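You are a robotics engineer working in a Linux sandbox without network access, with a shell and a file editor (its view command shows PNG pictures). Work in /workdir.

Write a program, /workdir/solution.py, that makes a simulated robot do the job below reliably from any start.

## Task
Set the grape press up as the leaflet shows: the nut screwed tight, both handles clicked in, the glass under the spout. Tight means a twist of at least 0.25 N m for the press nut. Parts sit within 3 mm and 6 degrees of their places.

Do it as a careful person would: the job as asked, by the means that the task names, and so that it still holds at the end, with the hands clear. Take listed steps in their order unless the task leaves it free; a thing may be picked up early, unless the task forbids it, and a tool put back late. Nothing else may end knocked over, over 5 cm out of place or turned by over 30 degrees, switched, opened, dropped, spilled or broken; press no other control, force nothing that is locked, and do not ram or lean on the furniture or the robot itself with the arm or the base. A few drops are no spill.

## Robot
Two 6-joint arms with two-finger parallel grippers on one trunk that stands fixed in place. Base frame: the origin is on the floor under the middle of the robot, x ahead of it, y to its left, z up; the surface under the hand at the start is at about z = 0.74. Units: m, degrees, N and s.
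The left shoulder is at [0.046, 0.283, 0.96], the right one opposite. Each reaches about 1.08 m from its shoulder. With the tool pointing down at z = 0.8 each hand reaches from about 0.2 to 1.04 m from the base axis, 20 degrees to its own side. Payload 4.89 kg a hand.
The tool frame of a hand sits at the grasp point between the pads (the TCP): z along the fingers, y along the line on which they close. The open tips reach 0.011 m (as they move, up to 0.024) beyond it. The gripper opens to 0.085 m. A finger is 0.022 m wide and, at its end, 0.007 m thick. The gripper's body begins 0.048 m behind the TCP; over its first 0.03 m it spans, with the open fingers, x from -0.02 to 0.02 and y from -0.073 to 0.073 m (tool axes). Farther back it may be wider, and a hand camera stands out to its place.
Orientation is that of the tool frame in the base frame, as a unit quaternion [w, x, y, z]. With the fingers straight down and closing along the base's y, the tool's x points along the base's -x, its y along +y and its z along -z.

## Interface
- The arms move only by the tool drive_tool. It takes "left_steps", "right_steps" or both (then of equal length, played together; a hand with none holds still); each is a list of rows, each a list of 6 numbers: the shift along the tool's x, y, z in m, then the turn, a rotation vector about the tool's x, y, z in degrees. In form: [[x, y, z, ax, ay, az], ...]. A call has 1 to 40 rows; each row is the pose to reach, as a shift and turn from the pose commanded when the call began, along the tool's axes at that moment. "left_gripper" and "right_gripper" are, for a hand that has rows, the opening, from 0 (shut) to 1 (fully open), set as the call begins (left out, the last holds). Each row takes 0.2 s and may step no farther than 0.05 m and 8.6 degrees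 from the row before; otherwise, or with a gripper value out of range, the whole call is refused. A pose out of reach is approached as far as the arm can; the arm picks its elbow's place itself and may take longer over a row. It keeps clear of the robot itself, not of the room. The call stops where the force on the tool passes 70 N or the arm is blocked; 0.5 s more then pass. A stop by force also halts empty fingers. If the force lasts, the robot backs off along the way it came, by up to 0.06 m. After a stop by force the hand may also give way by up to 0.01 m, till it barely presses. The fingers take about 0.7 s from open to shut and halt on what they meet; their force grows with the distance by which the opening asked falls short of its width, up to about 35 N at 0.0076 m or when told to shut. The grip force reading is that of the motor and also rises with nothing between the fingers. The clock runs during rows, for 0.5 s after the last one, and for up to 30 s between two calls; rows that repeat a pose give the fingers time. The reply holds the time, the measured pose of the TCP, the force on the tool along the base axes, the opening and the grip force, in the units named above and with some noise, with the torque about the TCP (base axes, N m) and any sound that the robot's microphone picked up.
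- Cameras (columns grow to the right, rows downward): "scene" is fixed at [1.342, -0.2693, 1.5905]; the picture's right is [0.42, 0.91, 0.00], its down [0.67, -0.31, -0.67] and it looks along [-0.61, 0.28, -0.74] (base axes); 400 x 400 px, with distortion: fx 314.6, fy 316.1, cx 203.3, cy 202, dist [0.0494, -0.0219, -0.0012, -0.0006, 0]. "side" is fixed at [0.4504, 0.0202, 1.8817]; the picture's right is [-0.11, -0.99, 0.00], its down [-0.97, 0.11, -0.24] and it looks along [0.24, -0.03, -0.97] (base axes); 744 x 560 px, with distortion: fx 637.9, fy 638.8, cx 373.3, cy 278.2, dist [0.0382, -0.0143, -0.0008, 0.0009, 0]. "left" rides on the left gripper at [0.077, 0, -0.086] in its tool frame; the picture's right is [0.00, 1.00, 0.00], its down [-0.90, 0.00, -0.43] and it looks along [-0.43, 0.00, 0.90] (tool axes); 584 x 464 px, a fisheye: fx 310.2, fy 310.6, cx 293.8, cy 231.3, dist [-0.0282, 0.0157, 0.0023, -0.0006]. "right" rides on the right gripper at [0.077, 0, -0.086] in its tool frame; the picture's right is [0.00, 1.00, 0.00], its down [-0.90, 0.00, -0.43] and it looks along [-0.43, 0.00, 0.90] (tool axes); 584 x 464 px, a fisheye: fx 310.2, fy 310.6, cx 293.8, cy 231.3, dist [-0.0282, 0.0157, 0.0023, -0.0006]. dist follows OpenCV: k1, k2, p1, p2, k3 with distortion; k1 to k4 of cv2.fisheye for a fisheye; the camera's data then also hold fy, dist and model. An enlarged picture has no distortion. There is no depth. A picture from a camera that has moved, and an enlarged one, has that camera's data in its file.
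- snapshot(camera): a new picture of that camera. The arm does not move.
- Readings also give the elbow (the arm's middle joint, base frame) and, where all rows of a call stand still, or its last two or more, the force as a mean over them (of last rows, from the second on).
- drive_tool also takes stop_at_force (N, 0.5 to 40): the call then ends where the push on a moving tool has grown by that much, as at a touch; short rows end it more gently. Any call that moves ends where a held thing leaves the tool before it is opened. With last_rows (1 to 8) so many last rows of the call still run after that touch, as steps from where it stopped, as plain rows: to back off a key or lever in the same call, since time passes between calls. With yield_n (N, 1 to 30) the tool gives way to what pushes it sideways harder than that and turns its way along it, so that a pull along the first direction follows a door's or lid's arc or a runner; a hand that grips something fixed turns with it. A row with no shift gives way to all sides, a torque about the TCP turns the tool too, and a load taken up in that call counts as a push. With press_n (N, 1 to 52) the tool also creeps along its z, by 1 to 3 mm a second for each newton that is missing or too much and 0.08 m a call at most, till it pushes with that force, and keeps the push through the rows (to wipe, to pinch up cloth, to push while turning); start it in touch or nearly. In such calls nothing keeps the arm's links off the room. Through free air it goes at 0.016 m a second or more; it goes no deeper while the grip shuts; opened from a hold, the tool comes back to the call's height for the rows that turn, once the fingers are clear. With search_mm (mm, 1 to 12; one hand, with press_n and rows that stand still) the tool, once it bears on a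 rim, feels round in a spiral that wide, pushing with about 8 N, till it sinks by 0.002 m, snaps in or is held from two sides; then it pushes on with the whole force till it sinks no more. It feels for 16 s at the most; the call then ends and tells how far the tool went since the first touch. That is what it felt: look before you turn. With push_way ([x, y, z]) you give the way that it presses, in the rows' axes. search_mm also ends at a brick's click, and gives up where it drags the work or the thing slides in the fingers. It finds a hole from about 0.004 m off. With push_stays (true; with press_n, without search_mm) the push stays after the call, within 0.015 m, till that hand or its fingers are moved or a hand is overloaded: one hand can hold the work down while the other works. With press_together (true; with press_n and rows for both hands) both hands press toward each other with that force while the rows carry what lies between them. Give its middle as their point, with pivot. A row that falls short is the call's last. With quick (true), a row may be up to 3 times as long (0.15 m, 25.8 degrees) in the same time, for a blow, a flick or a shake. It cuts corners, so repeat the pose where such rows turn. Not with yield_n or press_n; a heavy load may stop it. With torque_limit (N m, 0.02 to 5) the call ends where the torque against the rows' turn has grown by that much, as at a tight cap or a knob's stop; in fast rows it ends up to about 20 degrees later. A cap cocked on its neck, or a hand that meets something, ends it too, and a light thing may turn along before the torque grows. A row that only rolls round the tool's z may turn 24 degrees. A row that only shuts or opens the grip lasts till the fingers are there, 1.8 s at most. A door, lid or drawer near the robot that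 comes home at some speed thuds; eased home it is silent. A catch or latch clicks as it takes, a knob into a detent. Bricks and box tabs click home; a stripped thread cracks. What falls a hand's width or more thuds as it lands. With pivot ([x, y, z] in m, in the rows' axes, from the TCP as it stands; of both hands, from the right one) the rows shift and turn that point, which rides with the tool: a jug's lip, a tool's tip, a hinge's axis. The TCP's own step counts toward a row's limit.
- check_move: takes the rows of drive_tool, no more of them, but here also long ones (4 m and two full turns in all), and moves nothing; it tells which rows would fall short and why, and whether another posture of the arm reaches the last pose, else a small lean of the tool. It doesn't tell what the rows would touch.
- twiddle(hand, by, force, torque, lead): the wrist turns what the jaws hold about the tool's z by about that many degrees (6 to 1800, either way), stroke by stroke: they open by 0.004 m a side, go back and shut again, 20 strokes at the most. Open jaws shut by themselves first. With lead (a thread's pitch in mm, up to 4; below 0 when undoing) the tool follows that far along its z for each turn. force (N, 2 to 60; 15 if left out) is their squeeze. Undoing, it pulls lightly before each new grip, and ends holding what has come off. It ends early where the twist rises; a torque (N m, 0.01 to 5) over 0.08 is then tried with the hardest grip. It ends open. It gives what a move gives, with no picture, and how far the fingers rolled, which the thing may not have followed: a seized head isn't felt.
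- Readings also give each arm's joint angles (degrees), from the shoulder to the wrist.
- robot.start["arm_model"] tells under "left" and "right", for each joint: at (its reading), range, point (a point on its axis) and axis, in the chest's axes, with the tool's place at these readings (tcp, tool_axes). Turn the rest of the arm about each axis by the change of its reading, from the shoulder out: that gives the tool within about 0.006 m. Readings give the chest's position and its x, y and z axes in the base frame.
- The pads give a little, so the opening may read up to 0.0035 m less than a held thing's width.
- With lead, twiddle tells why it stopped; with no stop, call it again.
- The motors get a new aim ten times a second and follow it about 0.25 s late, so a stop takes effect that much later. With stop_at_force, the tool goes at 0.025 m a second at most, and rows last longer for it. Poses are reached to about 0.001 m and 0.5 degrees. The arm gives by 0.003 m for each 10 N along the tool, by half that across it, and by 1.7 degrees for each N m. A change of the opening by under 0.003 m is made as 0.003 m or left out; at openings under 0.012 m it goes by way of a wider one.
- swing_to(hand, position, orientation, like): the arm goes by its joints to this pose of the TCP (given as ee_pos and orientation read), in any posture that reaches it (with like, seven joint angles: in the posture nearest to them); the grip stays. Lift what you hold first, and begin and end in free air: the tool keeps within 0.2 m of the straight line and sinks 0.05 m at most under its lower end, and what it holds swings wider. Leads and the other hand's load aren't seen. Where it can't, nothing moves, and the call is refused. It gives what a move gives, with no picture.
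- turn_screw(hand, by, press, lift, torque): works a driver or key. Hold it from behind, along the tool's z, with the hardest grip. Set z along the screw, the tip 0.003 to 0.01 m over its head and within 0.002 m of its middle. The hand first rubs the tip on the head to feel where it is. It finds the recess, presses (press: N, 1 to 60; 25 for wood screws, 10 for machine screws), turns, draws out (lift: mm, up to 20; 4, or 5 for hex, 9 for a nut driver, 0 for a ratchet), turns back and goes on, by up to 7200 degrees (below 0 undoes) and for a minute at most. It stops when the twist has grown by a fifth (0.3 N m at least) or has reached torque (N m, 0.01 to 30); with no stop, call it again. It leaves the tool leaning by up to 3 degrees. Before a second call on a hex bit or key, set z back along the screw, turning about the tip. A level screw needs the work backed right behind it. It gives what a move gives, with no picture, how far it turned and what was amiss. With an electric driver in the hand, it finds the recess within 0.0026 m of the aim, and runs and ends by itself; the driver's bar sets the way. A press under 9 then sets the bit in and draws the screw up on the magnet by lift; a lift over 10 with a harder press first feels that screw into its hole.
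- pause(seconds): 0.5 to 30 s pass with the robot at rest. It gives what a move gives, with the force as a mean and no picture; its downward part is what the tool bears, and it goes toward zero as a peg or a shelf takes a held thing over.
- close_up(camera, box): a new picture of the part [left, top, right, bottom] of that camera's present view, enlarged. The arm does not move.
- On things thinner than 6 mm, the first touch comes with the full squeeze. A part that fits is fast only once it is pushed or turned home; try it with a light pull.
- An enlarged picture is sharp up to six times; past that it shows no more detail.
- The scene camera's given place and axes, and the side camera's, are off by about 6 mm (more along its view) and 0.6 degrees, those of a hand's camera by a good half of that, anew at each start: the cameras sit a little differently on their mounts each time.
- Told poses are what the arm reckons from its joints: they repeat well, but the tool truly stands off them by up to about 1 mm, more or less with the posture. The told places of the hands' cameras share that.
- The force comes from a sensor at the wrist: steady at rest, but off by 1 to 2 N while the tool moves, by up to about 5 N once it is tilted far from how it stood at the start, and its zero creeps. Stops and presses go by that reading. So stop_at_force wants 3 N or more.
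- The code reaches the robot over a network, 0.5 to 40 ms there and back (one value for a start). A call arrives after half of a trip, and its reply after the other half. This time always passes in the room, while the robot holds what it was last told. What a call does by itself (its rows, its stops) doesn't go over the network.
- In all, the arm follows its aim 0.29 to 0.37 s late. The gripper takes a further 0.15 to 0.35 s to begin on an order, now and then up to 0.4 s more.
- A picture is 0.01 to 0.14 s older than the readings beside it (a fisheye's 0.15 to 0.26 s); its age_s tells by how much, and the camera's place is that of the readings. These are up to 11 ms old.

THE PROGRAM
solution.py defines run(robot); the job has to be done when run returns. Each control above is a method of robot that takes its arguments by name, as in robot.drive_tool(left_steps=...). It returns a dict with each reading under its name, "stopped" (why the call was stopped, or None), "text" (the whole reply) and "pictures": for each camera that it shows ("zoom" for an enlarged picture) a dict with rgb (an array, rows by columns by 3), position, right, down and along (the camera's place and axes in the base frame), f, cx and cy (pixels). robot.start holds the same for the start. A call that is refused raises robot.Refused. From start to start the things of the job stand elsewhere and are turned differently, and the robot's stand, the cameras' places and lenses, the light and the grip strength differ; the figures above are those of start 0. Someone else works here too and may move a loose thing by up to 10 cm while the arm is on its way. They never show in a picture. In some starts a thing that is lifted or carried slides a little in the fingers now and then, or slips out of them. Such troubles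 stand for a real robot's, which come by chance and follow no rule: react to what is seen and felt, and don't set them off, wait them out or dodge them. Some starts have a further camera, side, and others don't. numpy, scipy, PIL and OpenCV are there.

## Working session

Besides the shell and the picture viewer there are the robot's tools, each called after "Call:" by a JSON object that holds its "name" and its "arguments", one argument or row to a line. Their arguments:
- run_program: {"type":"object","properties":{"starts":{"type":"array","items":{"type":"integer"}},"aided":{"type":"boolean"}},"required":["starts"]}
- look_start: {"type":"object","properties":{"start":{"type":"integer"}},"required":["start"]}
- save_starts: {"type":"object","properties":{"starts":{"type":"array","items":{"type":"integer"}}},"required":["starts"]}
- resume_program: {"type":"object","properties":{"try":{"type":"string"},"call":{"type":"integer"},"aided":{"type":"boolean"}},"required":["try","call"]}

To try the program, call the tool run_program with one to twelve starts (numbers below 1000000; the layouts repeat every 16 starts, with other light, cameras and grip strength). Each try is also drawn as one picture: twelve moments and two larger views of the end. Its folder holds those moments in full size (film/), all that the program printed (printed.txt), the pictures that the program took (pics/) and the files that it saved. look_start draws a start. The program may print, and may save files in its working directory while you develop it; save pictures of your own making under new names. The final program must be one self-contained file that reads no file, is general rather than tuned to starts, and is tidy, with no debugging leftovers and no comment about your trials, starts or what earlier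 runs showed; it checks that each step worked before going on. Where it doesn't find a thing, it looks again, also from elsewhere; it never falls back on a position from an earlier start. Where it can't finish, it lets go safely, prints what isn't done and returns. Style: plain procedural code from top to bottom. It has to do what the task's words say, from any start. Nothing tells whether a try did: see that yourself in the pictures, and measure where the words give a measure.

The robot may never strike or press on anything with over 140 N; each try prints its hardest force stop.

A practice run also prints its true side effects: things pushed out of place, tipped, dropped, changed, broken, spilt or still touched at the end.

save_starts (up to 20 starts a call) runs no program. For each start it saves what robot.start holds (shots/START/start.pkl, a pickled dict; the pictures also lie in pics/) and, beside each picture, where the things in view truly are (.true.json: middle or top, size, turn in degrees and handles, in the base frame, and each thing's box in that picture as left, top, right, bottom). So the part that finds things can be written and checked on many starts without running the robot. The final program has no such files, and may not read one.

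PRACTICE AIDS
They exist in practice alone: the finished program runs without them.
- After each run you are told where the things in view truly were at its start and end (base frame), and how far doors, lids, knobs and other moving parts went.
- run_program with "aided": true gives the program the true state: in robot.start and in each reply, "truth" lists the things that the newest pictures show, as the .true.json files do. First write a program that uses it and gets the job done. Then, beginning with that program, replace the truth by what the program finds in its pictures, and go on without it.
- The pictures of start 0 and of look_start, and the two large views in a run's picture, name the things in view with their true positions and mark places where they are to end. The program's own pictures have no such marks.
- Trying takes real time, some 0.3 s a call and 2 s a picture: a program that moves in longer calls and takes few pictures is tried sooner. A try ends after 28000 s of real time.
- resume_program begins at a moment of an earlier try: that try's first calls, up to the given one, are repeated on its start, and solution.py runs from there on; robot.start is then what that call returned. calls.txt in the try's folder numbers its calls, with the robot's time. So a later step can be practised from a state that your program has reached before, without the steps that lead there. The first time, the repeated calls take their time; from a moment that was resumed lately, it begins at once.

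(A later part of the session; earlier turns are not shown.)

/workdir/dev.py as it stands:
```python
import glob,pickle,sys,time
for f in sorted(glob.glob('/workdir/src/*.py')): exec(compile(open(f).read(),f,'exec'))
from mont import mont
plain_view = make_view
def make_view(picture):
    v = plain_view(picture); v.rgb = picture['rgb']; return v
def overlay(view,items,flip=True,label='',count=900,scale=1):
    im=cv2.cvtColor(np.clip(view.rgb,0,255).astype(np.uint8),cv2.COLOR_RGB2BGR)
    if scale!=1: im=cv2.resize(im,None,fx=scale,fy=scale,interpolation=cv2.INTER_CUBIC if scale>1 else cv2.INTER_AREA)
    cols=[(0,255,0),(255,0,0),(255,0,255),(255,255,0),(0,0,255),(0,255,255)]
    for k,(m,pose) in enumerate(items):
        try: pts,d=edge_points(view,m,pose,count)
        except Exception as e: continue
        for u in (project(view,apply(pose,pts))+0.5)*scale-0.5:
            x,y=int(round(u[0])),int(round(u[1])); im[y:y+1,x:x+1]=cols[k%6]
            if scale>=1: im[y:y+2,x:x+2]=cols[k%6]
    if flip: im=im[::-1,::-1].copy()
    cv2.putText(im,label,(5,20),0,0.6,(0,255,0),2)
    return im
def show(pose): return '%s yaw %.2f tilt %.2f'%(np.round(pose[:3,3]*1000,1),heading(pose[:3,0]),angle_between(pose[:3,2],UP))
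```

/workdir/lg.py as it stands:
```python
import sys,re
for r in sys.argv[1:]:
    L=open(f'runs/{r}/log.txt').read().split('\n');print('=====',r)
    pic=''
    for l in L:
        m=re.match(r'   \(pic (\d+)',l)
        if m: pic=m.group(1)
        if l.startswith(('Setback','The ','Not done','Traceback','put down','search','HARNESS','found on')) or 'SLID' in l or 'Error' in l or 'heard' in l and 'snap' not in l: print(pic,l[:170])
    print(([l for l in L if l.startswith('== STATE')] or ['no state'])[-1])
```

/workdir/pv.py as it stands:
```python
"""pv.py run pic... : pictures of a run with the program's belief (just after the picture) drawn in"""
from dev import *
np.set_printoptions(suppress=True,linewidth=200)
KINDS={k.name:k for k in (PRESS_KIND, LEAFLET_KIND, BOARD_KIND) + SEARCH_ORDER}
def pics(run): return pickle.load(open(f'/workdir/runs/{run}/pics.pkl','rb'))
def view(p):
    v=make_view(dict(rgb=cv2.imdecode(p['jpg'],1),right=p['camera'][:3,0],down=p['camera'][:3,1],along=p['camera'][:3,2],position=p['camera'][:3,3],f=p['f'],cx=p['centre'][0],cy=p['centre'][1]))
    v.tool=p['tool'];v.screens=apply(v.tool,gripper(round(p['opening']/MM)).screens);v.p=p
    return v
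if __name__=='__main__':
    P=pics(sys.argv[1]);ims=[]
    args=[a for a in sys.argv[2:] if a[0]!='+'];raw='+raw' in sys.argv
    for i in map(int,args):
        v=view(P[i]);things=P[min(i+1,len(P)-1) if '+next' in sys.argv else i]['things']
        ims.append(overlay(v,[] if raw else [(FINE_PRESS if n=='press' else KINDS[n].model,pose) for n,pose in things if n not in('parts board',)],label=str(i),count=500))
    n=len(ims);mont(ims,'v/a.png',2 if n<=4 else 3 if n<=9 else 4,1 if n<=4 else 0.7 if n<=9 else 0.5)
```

Call:
{"name": "run_program", "arguments": {
  "starts": [100,101,102,103,104,105,106,107,108,109,110,111],
  "aided": true
}}

```text
start 100: the program ran to its end; ended at 1421 s after 644 calls; force stops 0; side effects: none; picture: runs/026_start100/film.png
truly, at the start (base frame, m): grape press middle [0.78, 0.0, 0.853], turned -90.0 degrees; half round board middle [0.637, 0.224, 0.766], turned -114.0 degrees; half round board middle [0.659, -0.242, 0.766], turned 30.0 degrees; notched block middle [0.845, 0.402, 0.761], turned 47.0 degrees; notched block middle [0.753, -0.235, 0.761], turned -89.0 degrees; notched block middle [0.852, 0.231, 0.761], turned 59.0 degrees; notched block middle [0.834, -0.208, 0.761], turned 151.0 degrees; thrust plate middle [0.592, 0.373, 0.757], turned 98.0 degrees; brass grate middle [0.78, -0.36, 0.771], turned -89.0 degrees; tasting glass middle [0.617, -0.407, 0.773], turned -28.0 degrees; press nut middle [0.934, -0.353, 0.762], turned 141.0 degrees; press handle middle [0.798, 0.317, 0.761], turned 111.0 degrees; press handle middle [0.783, 0.264, 0.761], turned 172.0 degrees; dark press parts board middle [0.779, -0.29, 0.752], turned -89.0 degrees; pale press parts board middle [0.768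, 0.296, 0.754], turned -91.0 degrees
truly, at the end (base frame, m): grape press middle [0.78, 0.0, 0.853], turned -90.0 degrees; half round board middle [0.81, 0.035, 0.884], turned -90.0 degrees; half round board middle [0.749, 0.035, 0.884], turned 90.0 degrees; notched block middle [0.807, 0.035, 0.915], turned 89.0 degrees; notched block middle [0.752, 0.036, 0.915], turned -91.0 degrees; notched block middle [0.78, 0.009, 0.902], turned 0.0 degrees; notched block middle [0.779, 0.063, 0.902], turned 180.0 degrees; thrust plate middle [0.779, 0.035, 0.934], turned 68.0 degrees; brass grate middle [0.78, -0.056, 0.837], turned 90.0 degrees; tasting glass middle [0.78, -0.097, 0.78], turned 80.0 degrees; press nut middle [0.78, 0.035, 0.956], turned -143.0 degrees; press handle middle [0.818, 0.064, 0.979], turned 137.0 degrees; press handle middle [0.741, 0.007, 0.979], turned 168.0 degrees
truly, parts that move: blue gift box left inner wall turns from 90 (shut) to 0 (open) degrees: 0 at the start, 0 to 0 on the way, 0 at the end
open 0

start 101: the program ran to its end; ended at 1250 s after 564 calls; force stops 0; side effects: none; picture: runs/026_start101/film.png
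truly, at the start (base frame, m): grape press middle [0.764, -0.055, 0.853], turned -90.0 degrees; half round board middle [0.574, 0.122, 0.762], turned -77.0 degrees; half round board middle [0.571, -0.224, 0.764], turned 2.0 degrees; notched block middle [0.86, 0.341, 0.761], turned -89.0 degrees; notched block middle [0.773, -0.337, 0.761], turned 179.0 degrees; notched block middle [0.867, 0.18, 0.761], turned 72.0 degrees; notched block middle [0.737, -0.253, 0.761], turned -90.0 degrees; thrust plate middle [0.594, 0.37, 0.76], turned -134.0 degrees; brass grate middle [0.73, -0.402, 0.771], turned -90.0 degrees; tasting glass middle [0.653, -0.436, 0.778], turned 101.0 degrees; press nut middle [0.848, -0.283, 0.764], turned -7.0 degrees; press handle middle [0.671, 0.241, 0.761], turned -168.0 degrees; press handle middle [0.674, 0.127, 0.761], turned 85.0 degrees; pale press parts board middle [0.739, 0.239, 0.754], turned -93.0 degrees; dark press parts board middle [0.73, -0.332, 0.752], turned -90.0 degrees
truly, at the end (base frame, m): grape press middle [0.764, -0.055, 0.853], turned -90.0 degrees; half round board middle [0.734, -0.02, 0.884], turned 90.0 degrees; half round board middle [0.794, -0.02, 0.884], turned -90.0 degrees; notched block middle [0.736, -0.021, 0.915], turned 90.0 degrees; notched block middle [0.791, -0.019, 0.915], turned -89.0 degrees; notched block middle [0.763, -0.047, 0.902], turned 1.0 degrees; notched block middle [0.764, 0.007, 0.902], turned -179.0 degrees; thrust plate middle [0.763, -0.019, 0.934], turned -173.0 degrees; brass grate middle [0.764, -0.112, 0.837], turned 90.0 degrees; tasting glass middle [0.763, -0.154, 0.78], turned -154.0 degrees; press nut middle [0.764, -0.02, 0.956], turned 61.0 degrees; press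 handle middle [0.787, 0.022, 0.979], turned 158.0 degrees; press handle middle [0.741, -0.062, 0.979], turned 138.0 degrees
truly, parts that move: blue gift box front wall turns from 90 (shut) to 0 (open) degrees: 0 at the start, 0 to 0 on the way, 0 at the end; blue gift box left outer wall turns from 90 (shut) to 0 (open) degrees: -0 at the start, -0 to -0 on the way, -0 at the end; blue gift box left inner wall turns from 90 (shut) to 0 (open) degrees: 0 at the start, 0 to 0 on the way, 0 at the end; blue gift box left wall top turns from 90 (shut) to 0 (open) degrees: 0 at the start, 0 to 0 on the way, 0 at the end
open 0

start 102: the program ran to its end; ended at 1219 s after 564 calls; force stops 0; side effects: none; picture: runs/026_start102/film.png
truly, at the start (base frame, m): grape press middle [0.73, 0.1, 0.853], turned -90.0 degrees; half round board middle [0.621, 0.336, 0.766], turned -91.0 degrees; half round board middle [0.607, -0.129, 0.766], turned -147.0 degrees; notched block middle [0.816, 0.47, 0.761], turned 145.0 degrees; notched block middle [0.707, -0.18, 0.761], turned 75.0 degrees; notched block middle [0.885, 0.295, 0.749], turned -101.0 degrees; notched block middle [0.855, -0.109, 0.761], turned 131.0 degrees; thrust plate middle [0.619, 0.469, 0.762], turned -115.0 degrees; brass grate middle [0.738, -0.261, 0.771], turned -90.0 degrees; tasting glass middle [0.603, -0.259, 0.778], turned 37.0 degrees; press nut middle [0.9, -0.243, 0.758], turned -68.0 degrees; press handle middle [0.795, 0.37, 0.761], turned 89.0 degrees; press handle middle [0.821, 0.318, 0.761], turned 76.0 degrees; dark press parts board middle [0.737, -0.191, 0.752], turned -90.0 degrees; pale press parts board middle [0.721, 0.392, 0.754], turned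 -91.0 degrees
truly, at the end (base frame, m): grape press middle [0.73, 0.1, 0.853], turned -90.0 degrees; half round board middle [0.761, 0.135, 0.884], turned -90.0 degrees; half round board middle [0.7, 0.136, 0.884], turned 90.0 degrees; notched block middle [0.703, 0.135, 0.915], turned 90.0 degrees; notched block middle [0.757, 0.135, 0.915], turned 89.0 degrees; notched block middle [0.731, 0.108, 0.902], turned 0.0 degrees; notched block middle [0.731, 0.163, 0.902], turned 180.0 degrees; thrust plate middle [0.729, 0.136, 0.934], turned -142.0 degrees; brass grate middle [0.73, 0.043, 0.837], turned -90.0 degrees; tasting glass middle [0.73, 0.002, 0.78], turned 122.0 degrees; press nut middle [0.73, 0.135, 0.956], turned 35.0 degrees; press handle middle [0.691, 0.108, 0.979], turned -91.0 degrees; press handle middle [0.769, 0.163, 0.979], turned -138.0 degrees; pale press parts board middle [0.721, 0.392, 0.754], turned -91.0 degrees
truly, parts that move: blue gift box back wall turns from 90 (shut) to 0 (open) degrees: -0 at the start, -0 to -0 on the way, -0 at the end; blue gift box lid turns from 90 (shut) to 0 (open) degrees: -0 at the start, -0 to -0 on the way, -0 at the end; blue gift box left back ear turns from 90 (shut) to 0 (open) degrees: 0 at the start, 0 to 0 on the way, 0 at the end; blue gift box left lid wing turns from 90 (shut) to 0 (open) degrees: 0 at the start, 0 to 0 on the way, 0 at the end
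open 0

start 103: the program ran to its end; ended at 1991 s after 1001 calls; force stops 0; side effects: none; picture: runs/026_start103/film.png
truly, at the start (base frame, m): grape press middle [0.687, -0.034, 0.853], turned -177.0 degrees; half round board middle [0.638, 0.2, 0.766], turned -149.0 degrees; half round board middle [0.634, -0.312, 0.766], turned 123.0 degrees; notched block middle [0.749, 0.215, 0.761], turned 83.0 degrees; notched block middle [0.885, -0.454, 0.761], turned -117.0 degrees; notched block middle [0.864, 0.097, 0.76], turned -86.0 degrees; notched block middle [0.879, -0.244, 0.761], turned 96.0 degrees; thrust plate middle [0.631, 0.337, 0.761], turned 141.0 degrees; brass grate middle [0.749, -0.412, 0.771], turned -87.0 degrees; tasting glass middle [0.638, -0.459, 0.778], turned -22.0 degrees; press nut middle [0.758, -0.244, 0.764], turned -94.0 degrees; press handle middle [0.885, 0.234, 0.761], turned 77.0 degrees; press handle middle [0.909, 0.168, 0.761], turned 155.0 degrees; pale press parts board middle [0.78, 0.232, 0.754], turned -90.0 degrees; dark press parts board middle [0.745, -0.342, 0.752], turned -87.0 degrees
truly, at the end (base frame, m): grape press middle [0.687, -0.035, 0.853], turned -177.0 degrees; half round board middle [0.721, -0.002, 0.884], turned 4.0 degrees; half round board middle [0.724, -0.063, 0.884], turned -177.0 degrees; notched block middle [0.75, -0.031, 0.902], turned -87.0 degrees; notched block middle [0.721, -0.006, 0.915], turned -176.0 degrees; notched block middle [0.695, -0.034, 0.902], turned -87.0 degrees; notched block middle [0.725, -0.06, 0.915], turned -177.0 degrees; thrust plate middle [0.722, -0.034, 0.934], turned 127.0 degrees; brass grate middle [0.631, -0.038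, 0.837], turned 3.0 degrees; tasting glass middle [0.638, -0.459, 0.778], turned -22.0 degrees; press nut middle [0.722, -0.033, 0.956], turned 154.0 degrees; press handle middle [0.692, -0.045, 0.764], turned 58.0 degrees; press handle middle [0.679, -0.012, 0.979], turned 146.0 degrees; dark press parts board middle [0.745, -0.342, 0.752], turned -87.0 degrees
truly, parts that move: blue gift box left front ear turns from 90 (shut) to 0 (open) degrees: -0 at the start, -0 to -0 on the way, -0 at the end; blue gift box front wall turns from 90 (shut) to 0 (open) degrees: 0 at the start, 0 to 0 on the way, 0 at the end
 DEV.calls > DEV.cap: raise OSError('call cap')
                            ^^^^^^^^^^^^^^^^^^^^^^^^^
OSError: call cap

start 104: the program ran to its end; ended at 1289 s after 584 calls; force stops 0; side effects: none; picture: runs/026_start104/film.png
truly, at the start (base frame, m): grape press middle [0.671, 0.059, 0.853], turned -9.0 degrees; half round board middle [0.623, 0.266, 0.766], turned -179.0 degrees; half round board middle [0.579, -0.144, 0.766], turned -91.0 degrees; notched block middle [0.842, 0.227, 0.761], turned 178.0 degrees; notched block middle [0.695, -0.174, 0.761], turned -85.0 degrees; notched block middle [0.76, 0.277, 0.761], turned -90.0 degrees; notched block middle [0.754, -0.154, 0.761], turned -112.0 degrees; thrust plate middle [0.659, 0.393, 0.762], turned -111.0 degrees; brass grate middle [0.73, -0.296, 0.771], turned -85.0 degrees; tasting glass middle [0.553, -0.304, 0.766], turned -153.0 degrees; press nut middle [0.888, -0.236, 0.758], turned -116.0 degrees; press handle middle [0.82, 0.431, 0.761], turned -146.0 degrees; press handle middle [0.72, 0.265, 0.761], turned 142.0 degrees; pale press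 parts board middle [0.73, 0.332, 0.754], turned -90.0 degrees; dark press parts board middle [0.725, -0.226, 0.752], turned -85.0 degrees
truly, at the end (base frame, m): grape press middle [0.671, 0.059, 0.853], turned -9.0 degrees; half round board middle [0.631, 0.035, 0.884], turned 170.0 degrees; half round board middle [0.641, 0.095, 0.884], turned -9.0 degrees; notched block middle [0.641, 0.091, 0.915], turned 171.0 degrees; notched block middle [0.664, 0.06, 0.902], turned -99.0 degrees; notched block middle [0.632, 0.037, 0.915], turned 171.0 degrees; notched block middle [0.61, 0.069, 0.902], turned -100.0 degrees; thrust plate middle [0.636, 0.065, 0.934], turned -145.0 degrees; brass grate middle [0.727, 0.049, 0.837], turned 171.0 degrees; tasting glass middle [0.767, 0.043, 0.78], turned 179.0 degrees; press nut middle [0.636, 0.065, 0.956], turned 143.0 degrees; press handle middle [0.675, 0.036, 0.979], turned 166.0 degrees; press handle middle [0.598, 0.094, 0.979], turned 167.0 degrees
open 0

start 105: the program ran to its end; ended at 1257 s after 563 calls; force stops 0; side effects: none; picture: runs/026_start105/film.png
truly, at the start (base frame, m): grape press middle [0.68, -0.05, 0.853], turned -90.0 degrees; half round board middle [0.559, 0.188, 0.766], turned -91.0 degrees; half round board middle [0.511, -0.31, 0.763], turned -174.0 degrees; notched block middle [0.634, 0.19, 0.761], turned -91.0 degrees; notched block middle [0.651, -0.314, 0.761], turned 121.0 degrees; notched block middle [0.777, 0.315, 0.761], turned -172.0 degrees; notched block middle [0.731, -0.251, 0.761], turned -100.0 degrees; thrust plate middle [0.538, 0.341, 0.762], turned 82.0 degrees; brass grate middle [0.679, -0.408, 0.771], turned -88.0 degrees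; tasting glass middle [0.51, -0.454, 0.766], turned 52.0 degrees; press nut middle [0.811, -0.426, 0.764], turned -176.0 degrees; press handle middle [0.727, 0.159, 0.761], turned 122.0 degrees; press handle middle [0.681, 0.248, 0.761], turned -173.0 degrees; pale press parts board middle [0.66, 0.244, 0.754], turned -91.0 degrees; dark press parts board middle [0.677, -0.338, 0.752], turned -88.0 degrees; press leaflet middle [0.958, 0.082, 0.873], turned -90.0 degrees
truly, at the end (base frame, m): grape press middle [0.68, -0.05, 0.853], turned -90.0 degrees; half round board middle [0.711, -0.015, 0.884], turned -89.0 degrees; half round board middle [0.65, -0.015, 0.884], turned 90.0 degrees; notched block middle [0.681, -0.043, 0.902], turned 0.0 degrees; notched block middle [0.707, -0.016, 0.915], turned -89.0 degrees; notched block middle [0.653, -0.015, 0.915], turned 91.0 degrees; notched block middle [0.68, 0.012, 0.902], turned -180.0 degrees; thrust plate middle [0.679, -0.016, 0.934], turned 53.0 degrees; brass grate middle [0.68, -0.108, 0.837], turned 90.0 degrees; tasting glass middle [0.68, -0.148, 0.78], turned 155.0 degrees; press nut middle [0.68, -0.015, 0.956], turned -122.0 degrees; press handle middle [0.655, -0.056, 0.979], turned 158.0 degrees; press handle middle [0.705, 0.026, 0.979], turned 156.0 degrees; dark press parts board middle [0.677, -0.338, 0.752], turned -88.0 degrees
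open 0

start 106: the program ran to its end; ended at 1352 s after 635 calls; force stops 0; side effects: none; picture: runs/026_start106/film.png
truly, at the start (base frame, m): grape press middle [0.692, -0.07, 0.853], turned -176.0 degrees; half round board middle [0.563, 0.148, 0.763], turned 4.0 degrees; half round board middle [0.614, -0.3, 0.766], turned -3.0 degrees; notched block middle [0.762, 0.343, 0.761], turned 173.0 degrees; notched block middle [0.746, -0.258, 0.761], turned -73.0 degrees; notched block middle [0.752, 0.226, 0.761], turned 95.0 degrees; notched block middle [0.843, -0.264, 0.761], turned 163.0 degrees; thrust plate middle [0.586, 0.31, 0.762], turned -163.0 degrees; brass grate middle [0.745, -0.406, 0.771], turned -90.0 degrees; tasting glass middle [0.603, -0.412, 0.778], turned 179.0 degrees; press nut middle [0.879, -0.408, 0.764], turned -10.0 degrees; press handle middle [0.796, 0.178, 0.761], turned 116.0 degrees; press handle middle [0.907, 0.236, 0.749], turned 28.0 degrees; pale press parts board middle [0.726, 0.233, 0.754], turned -90.0 degrees
truly, at the end (base frame, m): grape press middle [0.692, -0.07, 0.853], turned -176.0 degrees; half round board middle [0.728, -0.098, 0.884], turned -177.0 degrees; half round board middle [0.724, -0.038, 0.884], turned 4.0 degrees; notched block middle [0.729, -0.096, 0.915], turned 4.0 degrees; notched block middle [0.725, -0.042, 0.915], turned 4.0 degrees; notched block middle [0.754, -0.066, 0.902], turned 94.0 degrees; notched block middle [0.7, -0.07, 0.902], turned -86.0 degrees; thrust plate middle [0.726, -0.069, 0.934], turned 165.0 degrees; brass grate middle [0.635, -0.074, 0.837], turned 4.0 degrees; tasting glass middle [0.593, -0.077, 0.78], turned -159.0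 degrees; press nut middle [0.727, -0.068, 0.956], turned -23.0 degrees; press handle middle [0.771, -0.087, 0.979], turned 148.0 degrees; press handle middle [0.682, -0.049, 0.979], turned -86.0 degrees
truly, parts that move: blue gift box left inner wall turns from 90 (shut) to 0 (open) degrees: 0 at the start, 0 to 0 on the way, 0 at the end
open 0

start 107: the program ran to its end; ended at 1607 s after 691 calls; force stops 0; side effects: none; picture: runs/026_start107/film.png
truly, at the start (base frame, m): grape press middle [0.582, 0.043, 0.853], turned -2.0 degrees; half round board middle [0.478, 0.305, 0.766], turned 10.0 degrees; half round board middle [0.435, -0.226, 0.754], turned -149.0 degrees; notched block middle [0.64, 0.458, 0.761], turned -50.0 degrees; notched block middle [0.653, -0.18, 0.761], turned -9.0 degrees; notched block middle [0.683, 0.239, 0.761], turned 155.0 degrees; notched block middle [0.782, -0.182, 0.759], turned 15.0 degrees; thrust plate middle [0.5, 0.471, 0.762], turned 125.0 degrees; brass grate middle [0.62, -0.301, 0.771], turned -94.0 degrees; tasting glass middle [0.502, -0.348, 0.778], turned 110.0 degrees; press nut middle [0.747, -0.317, 0.764], turned 85.0 degrees; press handle middle [0.765, 0.449, 0.756], turned 60.0 degrees; press handle middle [0.604, 0.364, 0.761], turned 124.0 degrees; dark press parts board middle [0.624, -0.231, 0.752], turned -94.0 degrees; pale press parts board middle [0.609, 0.352, 0.754], turned -91.0 degrees
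truly, at the end (base frame, m): grape press middle [0.582, 0.043, 0.853], turned -2.0 degrees; half round board middle [0.548, 0.074, 0.884], turned -1.0 degrees; half round board middle [0.547, 0.014, 0.884], turned 178.0 degrees; notched block middle [0.547, 0.017, 0.915], turned -1.0 degrees; notched block middle [0.52, 0.045, 0.902], turned 89.0 degrees; notched block middle [0.575, 0.043, 0.902], turned 89.0 degrees; notched block middle [0.548, 0.071, 0.915], turned -1.0 degrees; thrust plate middle [0.548, 0.043, 0.934], turned 87.0 degrees; brass grate middle [0.639, 0.042, 0.837], turned -2.0 degrees; tasting glass middle [0.68, 0.04, 0.78], turned 125.0 degrees; press nut middle [0.547, 0.044, 0.956], turned -31.0 degrees; press handle middle [0.506, 0.069, 0.979], turned 17.0 degrees; press handle middle [0.588, 0.019, 0.979], turned 140.0 degrees; pale press parts board middle [0.609, 0.352, 0.754], turned -91.0 degrees
truly, parts that move: blue gift box left back ear turns from 90 (shut) to 0 (open) degrees: 0 at the start, 0 to 0 on the way, 0 at the end; blue gift box back wall turns from 90 (shut) to 0 (open) degrees: -0 at the start, -0 to -0 on the way, -0 at the end; blue gift box tuck flap turns from 90 (shut) to 0 (open) degrees: -0 at the start, -0 to -0 on the way, -0 at the end; blue gift box left inner wall turns from 90 (shut) to 0 (open) degrees: 0 at the start, 0 to 0 on the way, 0 at the end; blue gift box lid turns from 90 (shut) to 0 (open) degrees: -0 at the start, -0 to -0 on the way, -0 at the end; blue gift box left lid wing turns from 90 (shut) to 0 (open) degrees: 0 at the start, 0 to 0 on the way, 0 at the end
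open 0

start 108: the program ran to its end; ended at 2090 s after 932 calls; force stops 0; side effects: none; picture: runs/026_start108/film.png
truly, at the start (base frame, m): grape press middle [0.738, -0.121, 0.853], turned 0.0 degrees; half round board middle [0.556, 0.106, 0.762], turned -172.0 degrees; half round board middle [0.522, -0.38, 0.76], turned 175.0 degrees; notched block middle [0.681, 0.123, 0.761], turned 35.0 degrees; notched block middle [0.73, -0.349, 0.761], turned 44.0 degrees; notched block middle [0.77, 0.167, 0.761], turned 98.0 degrees; notched block middle [0.83, -0.332, 0.761], turned 39.0 degrees; thrust plate middle [0.659, 0.273, 0.762], turned -28.0 degrees; brass grate middle [0.711, -0.44, 0.771], turned -88.0 degrees; tasting glass middle [0.626, -0.474, 0.778], turned -132.0 degrees; press nut middle [0.752, -0.512, 0.758], turned -176.0 degrees; press handle middle [0.852, 0.116, 0.761], turned 162.0 degrees; press handle middle [0.795, 0.302, 0.761], turned -179.0 degrees; dark press parts board middle [0.708, -0.37, 0.752], turned -88.0 degrees; pale press parts board middle [0.73, 0.174, 0.754], turned -91.0 degrees
truly, at the end (base frame, m): grape press middle [0.738, -0.121, 0.853], turned 0.0 degrees; half round board middle [0.703, -0.151, 0.884], turned 180.0 degrees; half round board middle [0.704, -0.09, 0.884], turned 0.0 degrees; notched block middle [0.676, -0.121, 0.902], turned -89.0 degrees; notched block middle [0.731, -0.121, 0.902], turned 90.0 degrees; notched block middle [0.703, -0.148, 0.915], turned -179.0 degrees; notched block middle [0.703, -0.093, 0.915], turned 0.0 degrees; thrust plate middle [0.703, -0.121, 0.934], turned -68.0 degrees; brass grate middle [0.796, -0.121, 0.837], turned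 -180.0 degrees; tasting glass middle [0.626, -0.474, 0.778], turned -132.0 degrees; press nut middle [0.703, -0.121, 0.956], turned 151.0 degrees; press handle middle [0.662, -0.097, 0.979], turned 142.0 degrees; press handle middle [0.745, -0.144, 0.98], turned 161.0 degrees; dark press parts board middle [0.708, -0.37, 0.752], turned -88.0 degrees
truly, parts that move: blue gift box front wall turns from 90 (shut) to 0 (open) degrees: 0 at the start, 0 to 0 on the way, 0 at the end; blue gift box left front ear turns from 90 (shut) to 0 (open) degrees: -0 at the start, -0 to -0 on the way, -0 at the end
open 2

start 109: the program ran to its end; ended at 1280 s after 583 calls; force stops 0; side effects: none; picture: runs/026_start109/film.png
truly, at the start (base frame, m): grape press middle [0.63, 0.1, 0.853], turned -90.0 degrees; half round board middle [0.447, 0.265, 0.76], turned 103.0 degrees; half round board middle [0.492, -0.092, 0.766], turned 89.0 degrees; notched block middle [0.668, 0.343, 0.761], turned -18.0 degrees; notched block middle [0.77, -0.047, 0.76], turned -121.0 degrees; notched block middle [0.792, 0.302, 0.749], turned 97.0 degrees; notched block middle [0.708, -0.138, 0.761], turned 158.0 degrees; thrust plate middle [0.446, 0.494, 0.758], turned 6.0 degrees; brass grate middle [0.63, -0.252, 0.771], turned -90.0 degrees; tasting glass middle [0.458, -0.246, 0.766], turned -109.0 degrees; press nut middle [0.75, -0.237, 0.764], turned -177.0 degrees; press handle middle [0.646, 0.438, 0.761], turned 161.0 degrees; press handle middle [0.578, 0.43, 0.761], turned -178.0 degrees; dark press parts board middle [0.63, -0.182, 0.752], turned -90.0 degrees; pale press parts board middle [0.613, 0.394, 0.754], turned -88.0 degrees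; press leaflet middle [0.928, 0.303, 0.873], turned -93.0 degrees
truly, at the end (base frame, m): grape press middle [0.63, 0.1, 0.853], turned -90.0 degrees; half round board middle [0.66, 0.135, 0.884], turned -90.0 degrees; half round board middle [0.6, 0.135, 0.884], turned 90.0 degrees; notched block middle [0.63, 0.107, 0.902], turned 0.0 degrees; notched block middle [0.631, 0.161, 0.902], turned -180.0 degrees; notched block middle [0.657, 0.134, 0.915], turned -89.0 degrees; notched block middle [0.603, 0.133, 0.915], turned -90.0 degrees; thrust plate middle [0.63, 0.135, 0.934], turned -46.0 degrees; brass grate middle [0.63, 0.043, 0.837], turned -90.0 degrees; tasting glass middle [0.63, 0.002, 0.78], turned -14.0 degrees; press nut middle [0.63, 0.135, 0.956], turned -121.0 degrees; press handle middle [0.606, 0.094, 0.979], turned 137.0 degrees; press handle middle [0.655, 0.176, 0.979], turned -164.0 degrees; pale press parts board middle [0.613, 0.394, 0.754], turned -88.0 degrees
open 0

start 110: the program ran to its end; ended at 1184 s after 555 calls; force stops 0; side effects: none; picture: runs/026_start110/film.png
truly, at the start (base frame, m): grape press middle [0.68, -0.05, 0.853], turned -90.0 degrees; half round board middle [0.489, 0.166, 0.754], turned -100.0 degrees; half round board middle [0.503, -0.233, 0.761], turned 112.0 degrees; notched block middle [0.757, 0.334, 0.761], turned -85.0 degrees; notched block middle [0.636, -0.308, 0.761], turned 94.0 degrees; notched block middle [0.685, 0.218, 0.761], turned 4.0 degrees; notched block middle [0.803, -0.274, 0.761], turned -150.0 degrees; thrust plate middle [0.529, 0.293, 0.761], turned -146.0 degrees; brass grate middle [0.662, -0.414, 0.771], turned -92.0 degrees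; tasting glass middle [0.544, -0.417, 0.778], turned -124.0 degrees; press nut middle [0.77, -0.458, 0.764], turned -45.0 degrees; press handle middle [0.68, 0.262, 0.761], turned -135.0 degrees; press handle middle [0.804, 0.334, 0.761], turned -163.0 degrees; pale press parts board middle [0.68, 0.232, 0.754], turned -90.0 degrees; dark press parts board middle [0.665, -0.344, 0.752], turned -92.0 degrees; press leaflet middle [0.967, 0.051, 0.873], turned -89.0 degrees
truly, at the end (base frame, m): grape press middle [0.68, -0.05, 0.853], turned -90.0 degrees; half round board middle [0.65, -0.015, 0.884], turned 90.0 degrees; half round board middle [0.711, -0.016, 0.884], turned -90.0 degrees; notched block middle [0.653, -0.016, 0.915], turned 91.0 degrees; notched block middle [0.708, -0.016, 0.915], turned -90.0 degrees; notched block middle [0.68, -0.042, 0.902], turned 0.0 degrees; notched block middle [0.68, 0.012, 0.902], turned 180.0 degrees; thrust plate middle [0.68, -0.015, 0.934], turned -174.0 degrees; brass grate middle [0.681, -0.107, 0.837], turned 90.0 degrees; tasting glass middle [0.681, -0.148, 0.78], turned -29.0 degrees; press nut middle [0.68, -0.015, 0.956], turned 63.0 degrees; press handle middle [0.702, 0.027, 0.979], turned 144.0 degrees; press handle middle [0.658, -0.058, 0.979], turned 161.0 degrees; dark press parts board middle [0.665, -0.344, 0.752], turned -92.0 degrees
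open 0

start 111: the program ran to its end; ended at 1235 s after 571 calls; force stops 0; side effects: none; picture: runs/026_start111/film.png
truly, at the start (base frame, m): grape press middle [0.63, -0.05, 0.853], turned -90.0 degrees; half round board middle [0.49, 0.189, 0.766], turned 133.0 degrees; half round board middle [0.488, -0.313, 0.766], turned -38.0 degrees; notched block middle [0.718, 0.212, 0.761], turned 84.0 degrees; notched block middle [0.777, -0.44, 0.761], turned -11.0 degrees; notched block middle [0.613, 0.205, 0.761], turned 160.0 degrees; notched block middle [0.682, -0.247, 0.761], turned 163.0 degrees; thrust plate middle [0.519, 0.345, 0.762], turned -5.0 degrees; brass grate middle [0.63, -0.402, 0.771], turned -90.0 degrees; tasting glass middle [0.552, -0.442, 0.778], turned -78.0 degrees; press nut middle [0.743, -0.351, 0.764], turned -17.0 degrees; press handle middle [0.59, 0.288, 0.761], turned -156.0 degrees; press handle middle [0.692, 0.304, 0.761], turned 103.0 degrees; pale press parts board middle [0.614, 0.237, 0.754], turned -89.0 degrees; dark press parts board middle [0.63, -0.332, 0.752], turned -90.0 degrees
truly, at the end (base frame, m): grape press middle [0.63, -0.05, 0.853], turned -90.0 degrees; half round board middle [0.66, -0.016, 0.884], turned -90.0 degrees; half round board middle [0.6, -0.016, 0.884], turned 90.0 degrees; notched block middle [0.656, -0.014, 0.915], turned 91.0 degrees; notched block middle [0.603, -0.016, 0.915], turned 90.0 degrees; notched block middle [0.631, -0.042, 0.902], turned -179.0 degrees; notched block middle [0.63, 0.012, 0.902], turned -179.0 degrees; thrust plate middle [0.629, -0.016, 0.934], turned -35.0 degrees; brass grate middle [0.63, -0.107, 0.837], turned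 89.0 degrees; tasting glass middle [0.63, -0.149, 0.78], turned 28.0 degrees; press nut middle [0.63, -0.015, 0.956], turned 62.0 degrees; press handle middle [0.652, 0.027, 0.979], turned 144.0 degrees; press handle middle [0.608, -0.058, 0.979], turned 56.0 degrees; dark press parts board middle [0.63, -0.332, 0.752], turned -90.0 degrees
open 0
```

```bash
cd /workdir && python lg.py $(ls runs | grep '^026') | cut -c1-170
```

```text
===== 026_start100
89 Setback: the notched block has moved
107 Setback: the notched block has slipped out of the fingers
181 Setback: the glass doesn't lift well
== STATE open0 call 624 t 1387.9 real 1202 cpu 141
===== 026_start101
45 Setback: the half round board has moved
114 in hand [0.1 -0.1 0.1 0.0 -0.1 -0.2] 0.11 [1.6 -0.0 4.8 -0.1 2.0 0.1] 0.63 SLID
== STATE open0 call 536 t 1204.9 real 1082 cpu 121
===== 026_start102
118 in hand [0.2 0.1 0.2 0.1 -0.6 1.1] 0.46  [0.7 0.2 3.1 0.2 1.3 1.1] 0.74 SLID
== STATE open0 call 544 t 1187.7 real 1063 cpu 95
===== 026_start103
129 put down handle [696.6 196.3 761.6] yaw 95.5 tilt 90.0
146 put down handle [696.6 197.6 761.7] yaw -56.9 tilt 90.0
153    [503 drive_tool: stopped in row 8 (left hand): the held thing left the tool | ['heard: thud']]
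153 Setback: the handle has slipped out of the fingers
198 found on the press handle [763.2 -49.6 941.8] yaw 112.8 tilt 12.2 0.44
204 Setback: no loose handle is to be seen
211 found on the press handle [766.1 -49.1 945.9] yaw -15.5 tilt 17.0 0.44
251 found on the press handle [763.7 -51.7 946.5] yaw 44.2 tilt 9.5 0.46
257 Setback: no loose handle is to be seen
298 found on the press handle [763.2 -50.4 941.6] yaw -179.4 tilt 10.3 0.47
304 Setback: no loose handle is to be seen
311 found on the press handle [766.3 -48.9 945.9] yaw -18.1 tilt 17.0 0.43
351 found on the press handle [763.8 -51.8 946.1] yaw 47.2 tilt 9.4 0.44
357 Setback: no loose handle is to be seen
364 found on the press handle [766.2 -49.2 945.9] yaw -15.5 tilt 17.0 0.44
394 Traceback (most recent call last):
394     if DEV.calls > DEV.cap: raise OSError('call cap')
394 OSError: call cap
== STATE crash call 1001 t 1991.2 real 1585 cpu 261
===== 026_start104
65 Setback: the fingers didn't get round the notched block
137 in hand [1.1 0.5 0.6 -0.1 0.1 1.2] 0.59  [1.7 0.4 0.6 -0.1 0.4 1.6] 0.91 SLID
== STATE open0 call 564 t 1253.8 real 1128 cpu 114
===== 026_start105
116    [289 drive_tool: stopped in row 9 (right hand): the held thing left the tool | ['heard: thud']]
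116 Setback: the nut has slipped out of the fingers
== STATE open0 call 543 t 1225.0 real 1110 cpu 116
===== 026_start106
92 Setback: the notched block doesn't lift well
== STATE open0 call 615 t 1317.7 real 1192 cpu 125
===== 026_start107
56    [139 drive_tool: stopped in row 6 (right hand): the held thing left the tool | ['heard: thud']]
56 Setback: the half round board has slipped out of the fingers
84 Setback: the notched block has slipped out of the fingers
112    [275 drive_tool: stopped in row 13 (right hand): the held thing left the tool | ['heard: thud']]
112 Setback: the notched block has slipped out of the fingers
192 Setback: the handle has slipped out of the fingers
== STATE open0 call 671 t 1570.0 real 1447 cpu 293
===== 026_start108
157 Setback: the handle doesn't sit well in the fingers
165 found on the press handle [ 701.4 -115.6  940.4] yaw 21.8 tilt 13.2 0.69
185 Setback: the handle doesn't sit well in the fingers
193 found on the press handle [ 700.9 -114.6  940.4] yaw 25.1 tilt 15.9 0.64
205 Setback: there is no way to hold the handle
225 Setback: the handle doesn't sit well in the fingers
233 found on the press handle [ 746.3 -144.2  941.6] yaw 79.7 tilt 4.3 0.5
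254 Setback: the handle doesn't sit well in the fingers
262 found on the press handle [ 703.7 -115.   940.5] yaw 19.8 tilt 13.3 0.67
284 Setback: the handle doesn't sit well in the fingers
292 found on the press handle [ 747.4 -145.3  940.9] yaw 1.2 tilt 5.4 0.46
313 Setback: the handle doesn't sit well in the fingers
321 found on the press handle [ 703.9 -114.7  940.5] yaw 18.1 tilt 13.9 0.63
343 Setback: the handle doesn't sit well in the fingers
343 Not done: the handle isn't in its place.
343 Not done: the glass isn't in its place.
== STATE setback8 call 926 t 2077.3 real 1685 cpu 251
===== 026_start109
147 put down handle [529.  356.3 761.7] yaw -154.3 tilt 89.9
== STATE open0 call 563 t 1246.5 real 1103 cpu 111
===== 026_start110
== STATE open0 call 535 t 1150.2 real 1063 cpu 97
===== 026_start111
47 in hand [0.1 0.3 0.1 0.1 -0.3 0.1] 0.57  [-2.9 0.2 2.5 0.2 -4.9 0.1] 0.88 SLID
55 Setback: the half round board has slipped out of the fingers
152 in hand [0.1 0.1 0.1 -0.0 0.3 -0.3] 0.44  [0.7 0.0 1.2 0.0 3.6 0.1] 0.7 SLID
== STATE open0 call 551 t 1204.2 real 1128 cpu 128
```

```bash
cd /workdir && awk '/pic 149 /,/pic 170 /' runs/026_start108/log.txt | cut -c1-190; python pv.py 026_start108 153 154 155 156 157 158 162 163 164
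```

```text
   (pic 149 call 482 t=1083) 
before taking [-0.3 -1.0 0.5 -0.6 -0.5 -0.0] 0.84
grip 0.0188 -0.1 34.5 [ 1.9  0.  -1.2]
   (pic 150 call 486 t=1092) TRUE held off (tool axes) [-0.2  0.6  1.6] tilt 90 (thought 90)
in hand [-0.4 0.7 0.1 0.0 -0.1 -0.6] 0.86 
   (pic 151 call 488 t=1097) TRUE held off (tool axes) [ 0.5 -1.3  0.3] tilt 1 (thought 0)
in hand [-0.1 -0.2 0.2 -0.0 0.1 0.6] 0.81 
   (pic 152 call 489 t=1097) TRUE held off (tool axes) [ 0.6 -1.2  0.1] tilt 1 (thought 1)
press [-0.0 -0.9 0.0 0.0 0.0 -0.4] [0.11]
   (pic 153 call 491 t=1101) TRUE held off (tool axes) [ 0.4 -0.2  0.5] tilt 22 (thought 22)
   (pic 154 call 493 t=1104) TRUE held off (tool axes) [ 1.1 -0.3  0.1] tilt 22 (thought 22)
   (pic 155 call 495 t=1107) TRUE held off (tool axes) [ 0.3 -0.6  0.6] tilt 22 (thought 22)
press [-0.6 -1.7 1.2 -0.1 0.1 0.0] [0.66 0.65 0.66]
   (pic 156 call 497 t=1110) TRUE held off (tool axes) [1.3 0.2 1. ] tilt 0 (thought 0)
in hand [0.0 -0.0 0.2 -0.0 0.2 0.2] 0.81 
   (pic 157 call 499 t=1112) TRUE held off (tool axes) [ 1.2 -0.4  0.1] tilt 0 (thought 0)
in hand [-0.1 0.0 -0.1 0.0 -0.0 -0.0] 0.06 [-0.4 0.1 -0.8 0.0 1.5 -0.0] 0.07 [4.0 0.0 -4.6 -0.0 0.1 0.1] 0.07
Setback: the handle doesn't sit well in the fingers
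== STATE setback1 call 499 t 1111.6 real 988 cpu 89
   (pic 158 call 500 t=1112) TRUE held off (tool axes) [ 1.2 -0.4  0.1] tilt 0 (thought 0)
in hand [0.0 -0.1 0.0 0.0 -0.1 -0.1] 0.06 [0.4 -0.2 -0.9 -0.0 -2.5 0.1] 0.07 [-0.0 -0.1 -0.5 -0.0 -4.1 0.2] 0.07
   (pic 159 call 509 t=1144) 
   (pic 160 call 511 t=1146) 
   (pic 161 call 513 t=1148) 
press [-0.1 -0.1 0.1 -0.1 -0.0 -0.0] [0.69 0.66 0.64]
   (pic 162 call 515 t=1151) 
   (pic 163 call 517 t=1153) 
   (pic 164 call 519 t=1155) 
   (pic 165 call 521 t=1157) 
found on the press handle [ 701.4 -115.6  940.4] yaw 21.8 tilt 13.2 0.69
   (pic 166 call 523 t=1166) 
   (pic 167 call 525 t=1170) 
press [-0.0 0.1 -0.1 -0.0 0.0 0.2] [0.71 0.68]
refit handle [661.9 -96.9 980.9] yaw 153.4 tilt 0.2 0.76 [0.73 0.79]
SITS handle [0.2 0.  0. ] 0.1
   (pic 168 call 527 t=1172) 
   (pic 169 call 529 t=1177) 
press [-0.3 -0.6 -0.0 -0.0 0.2 -0.1] [0.64 0.33]
refit grate [ 797.  -120.1  817.7] yaw -178.8 tilt 1.9 0.56 [0.56 0.59]
SITS grate [ 0.2 -0.7 -1.4] 2.1
   (pic 170 call 531 t=1179) 
```

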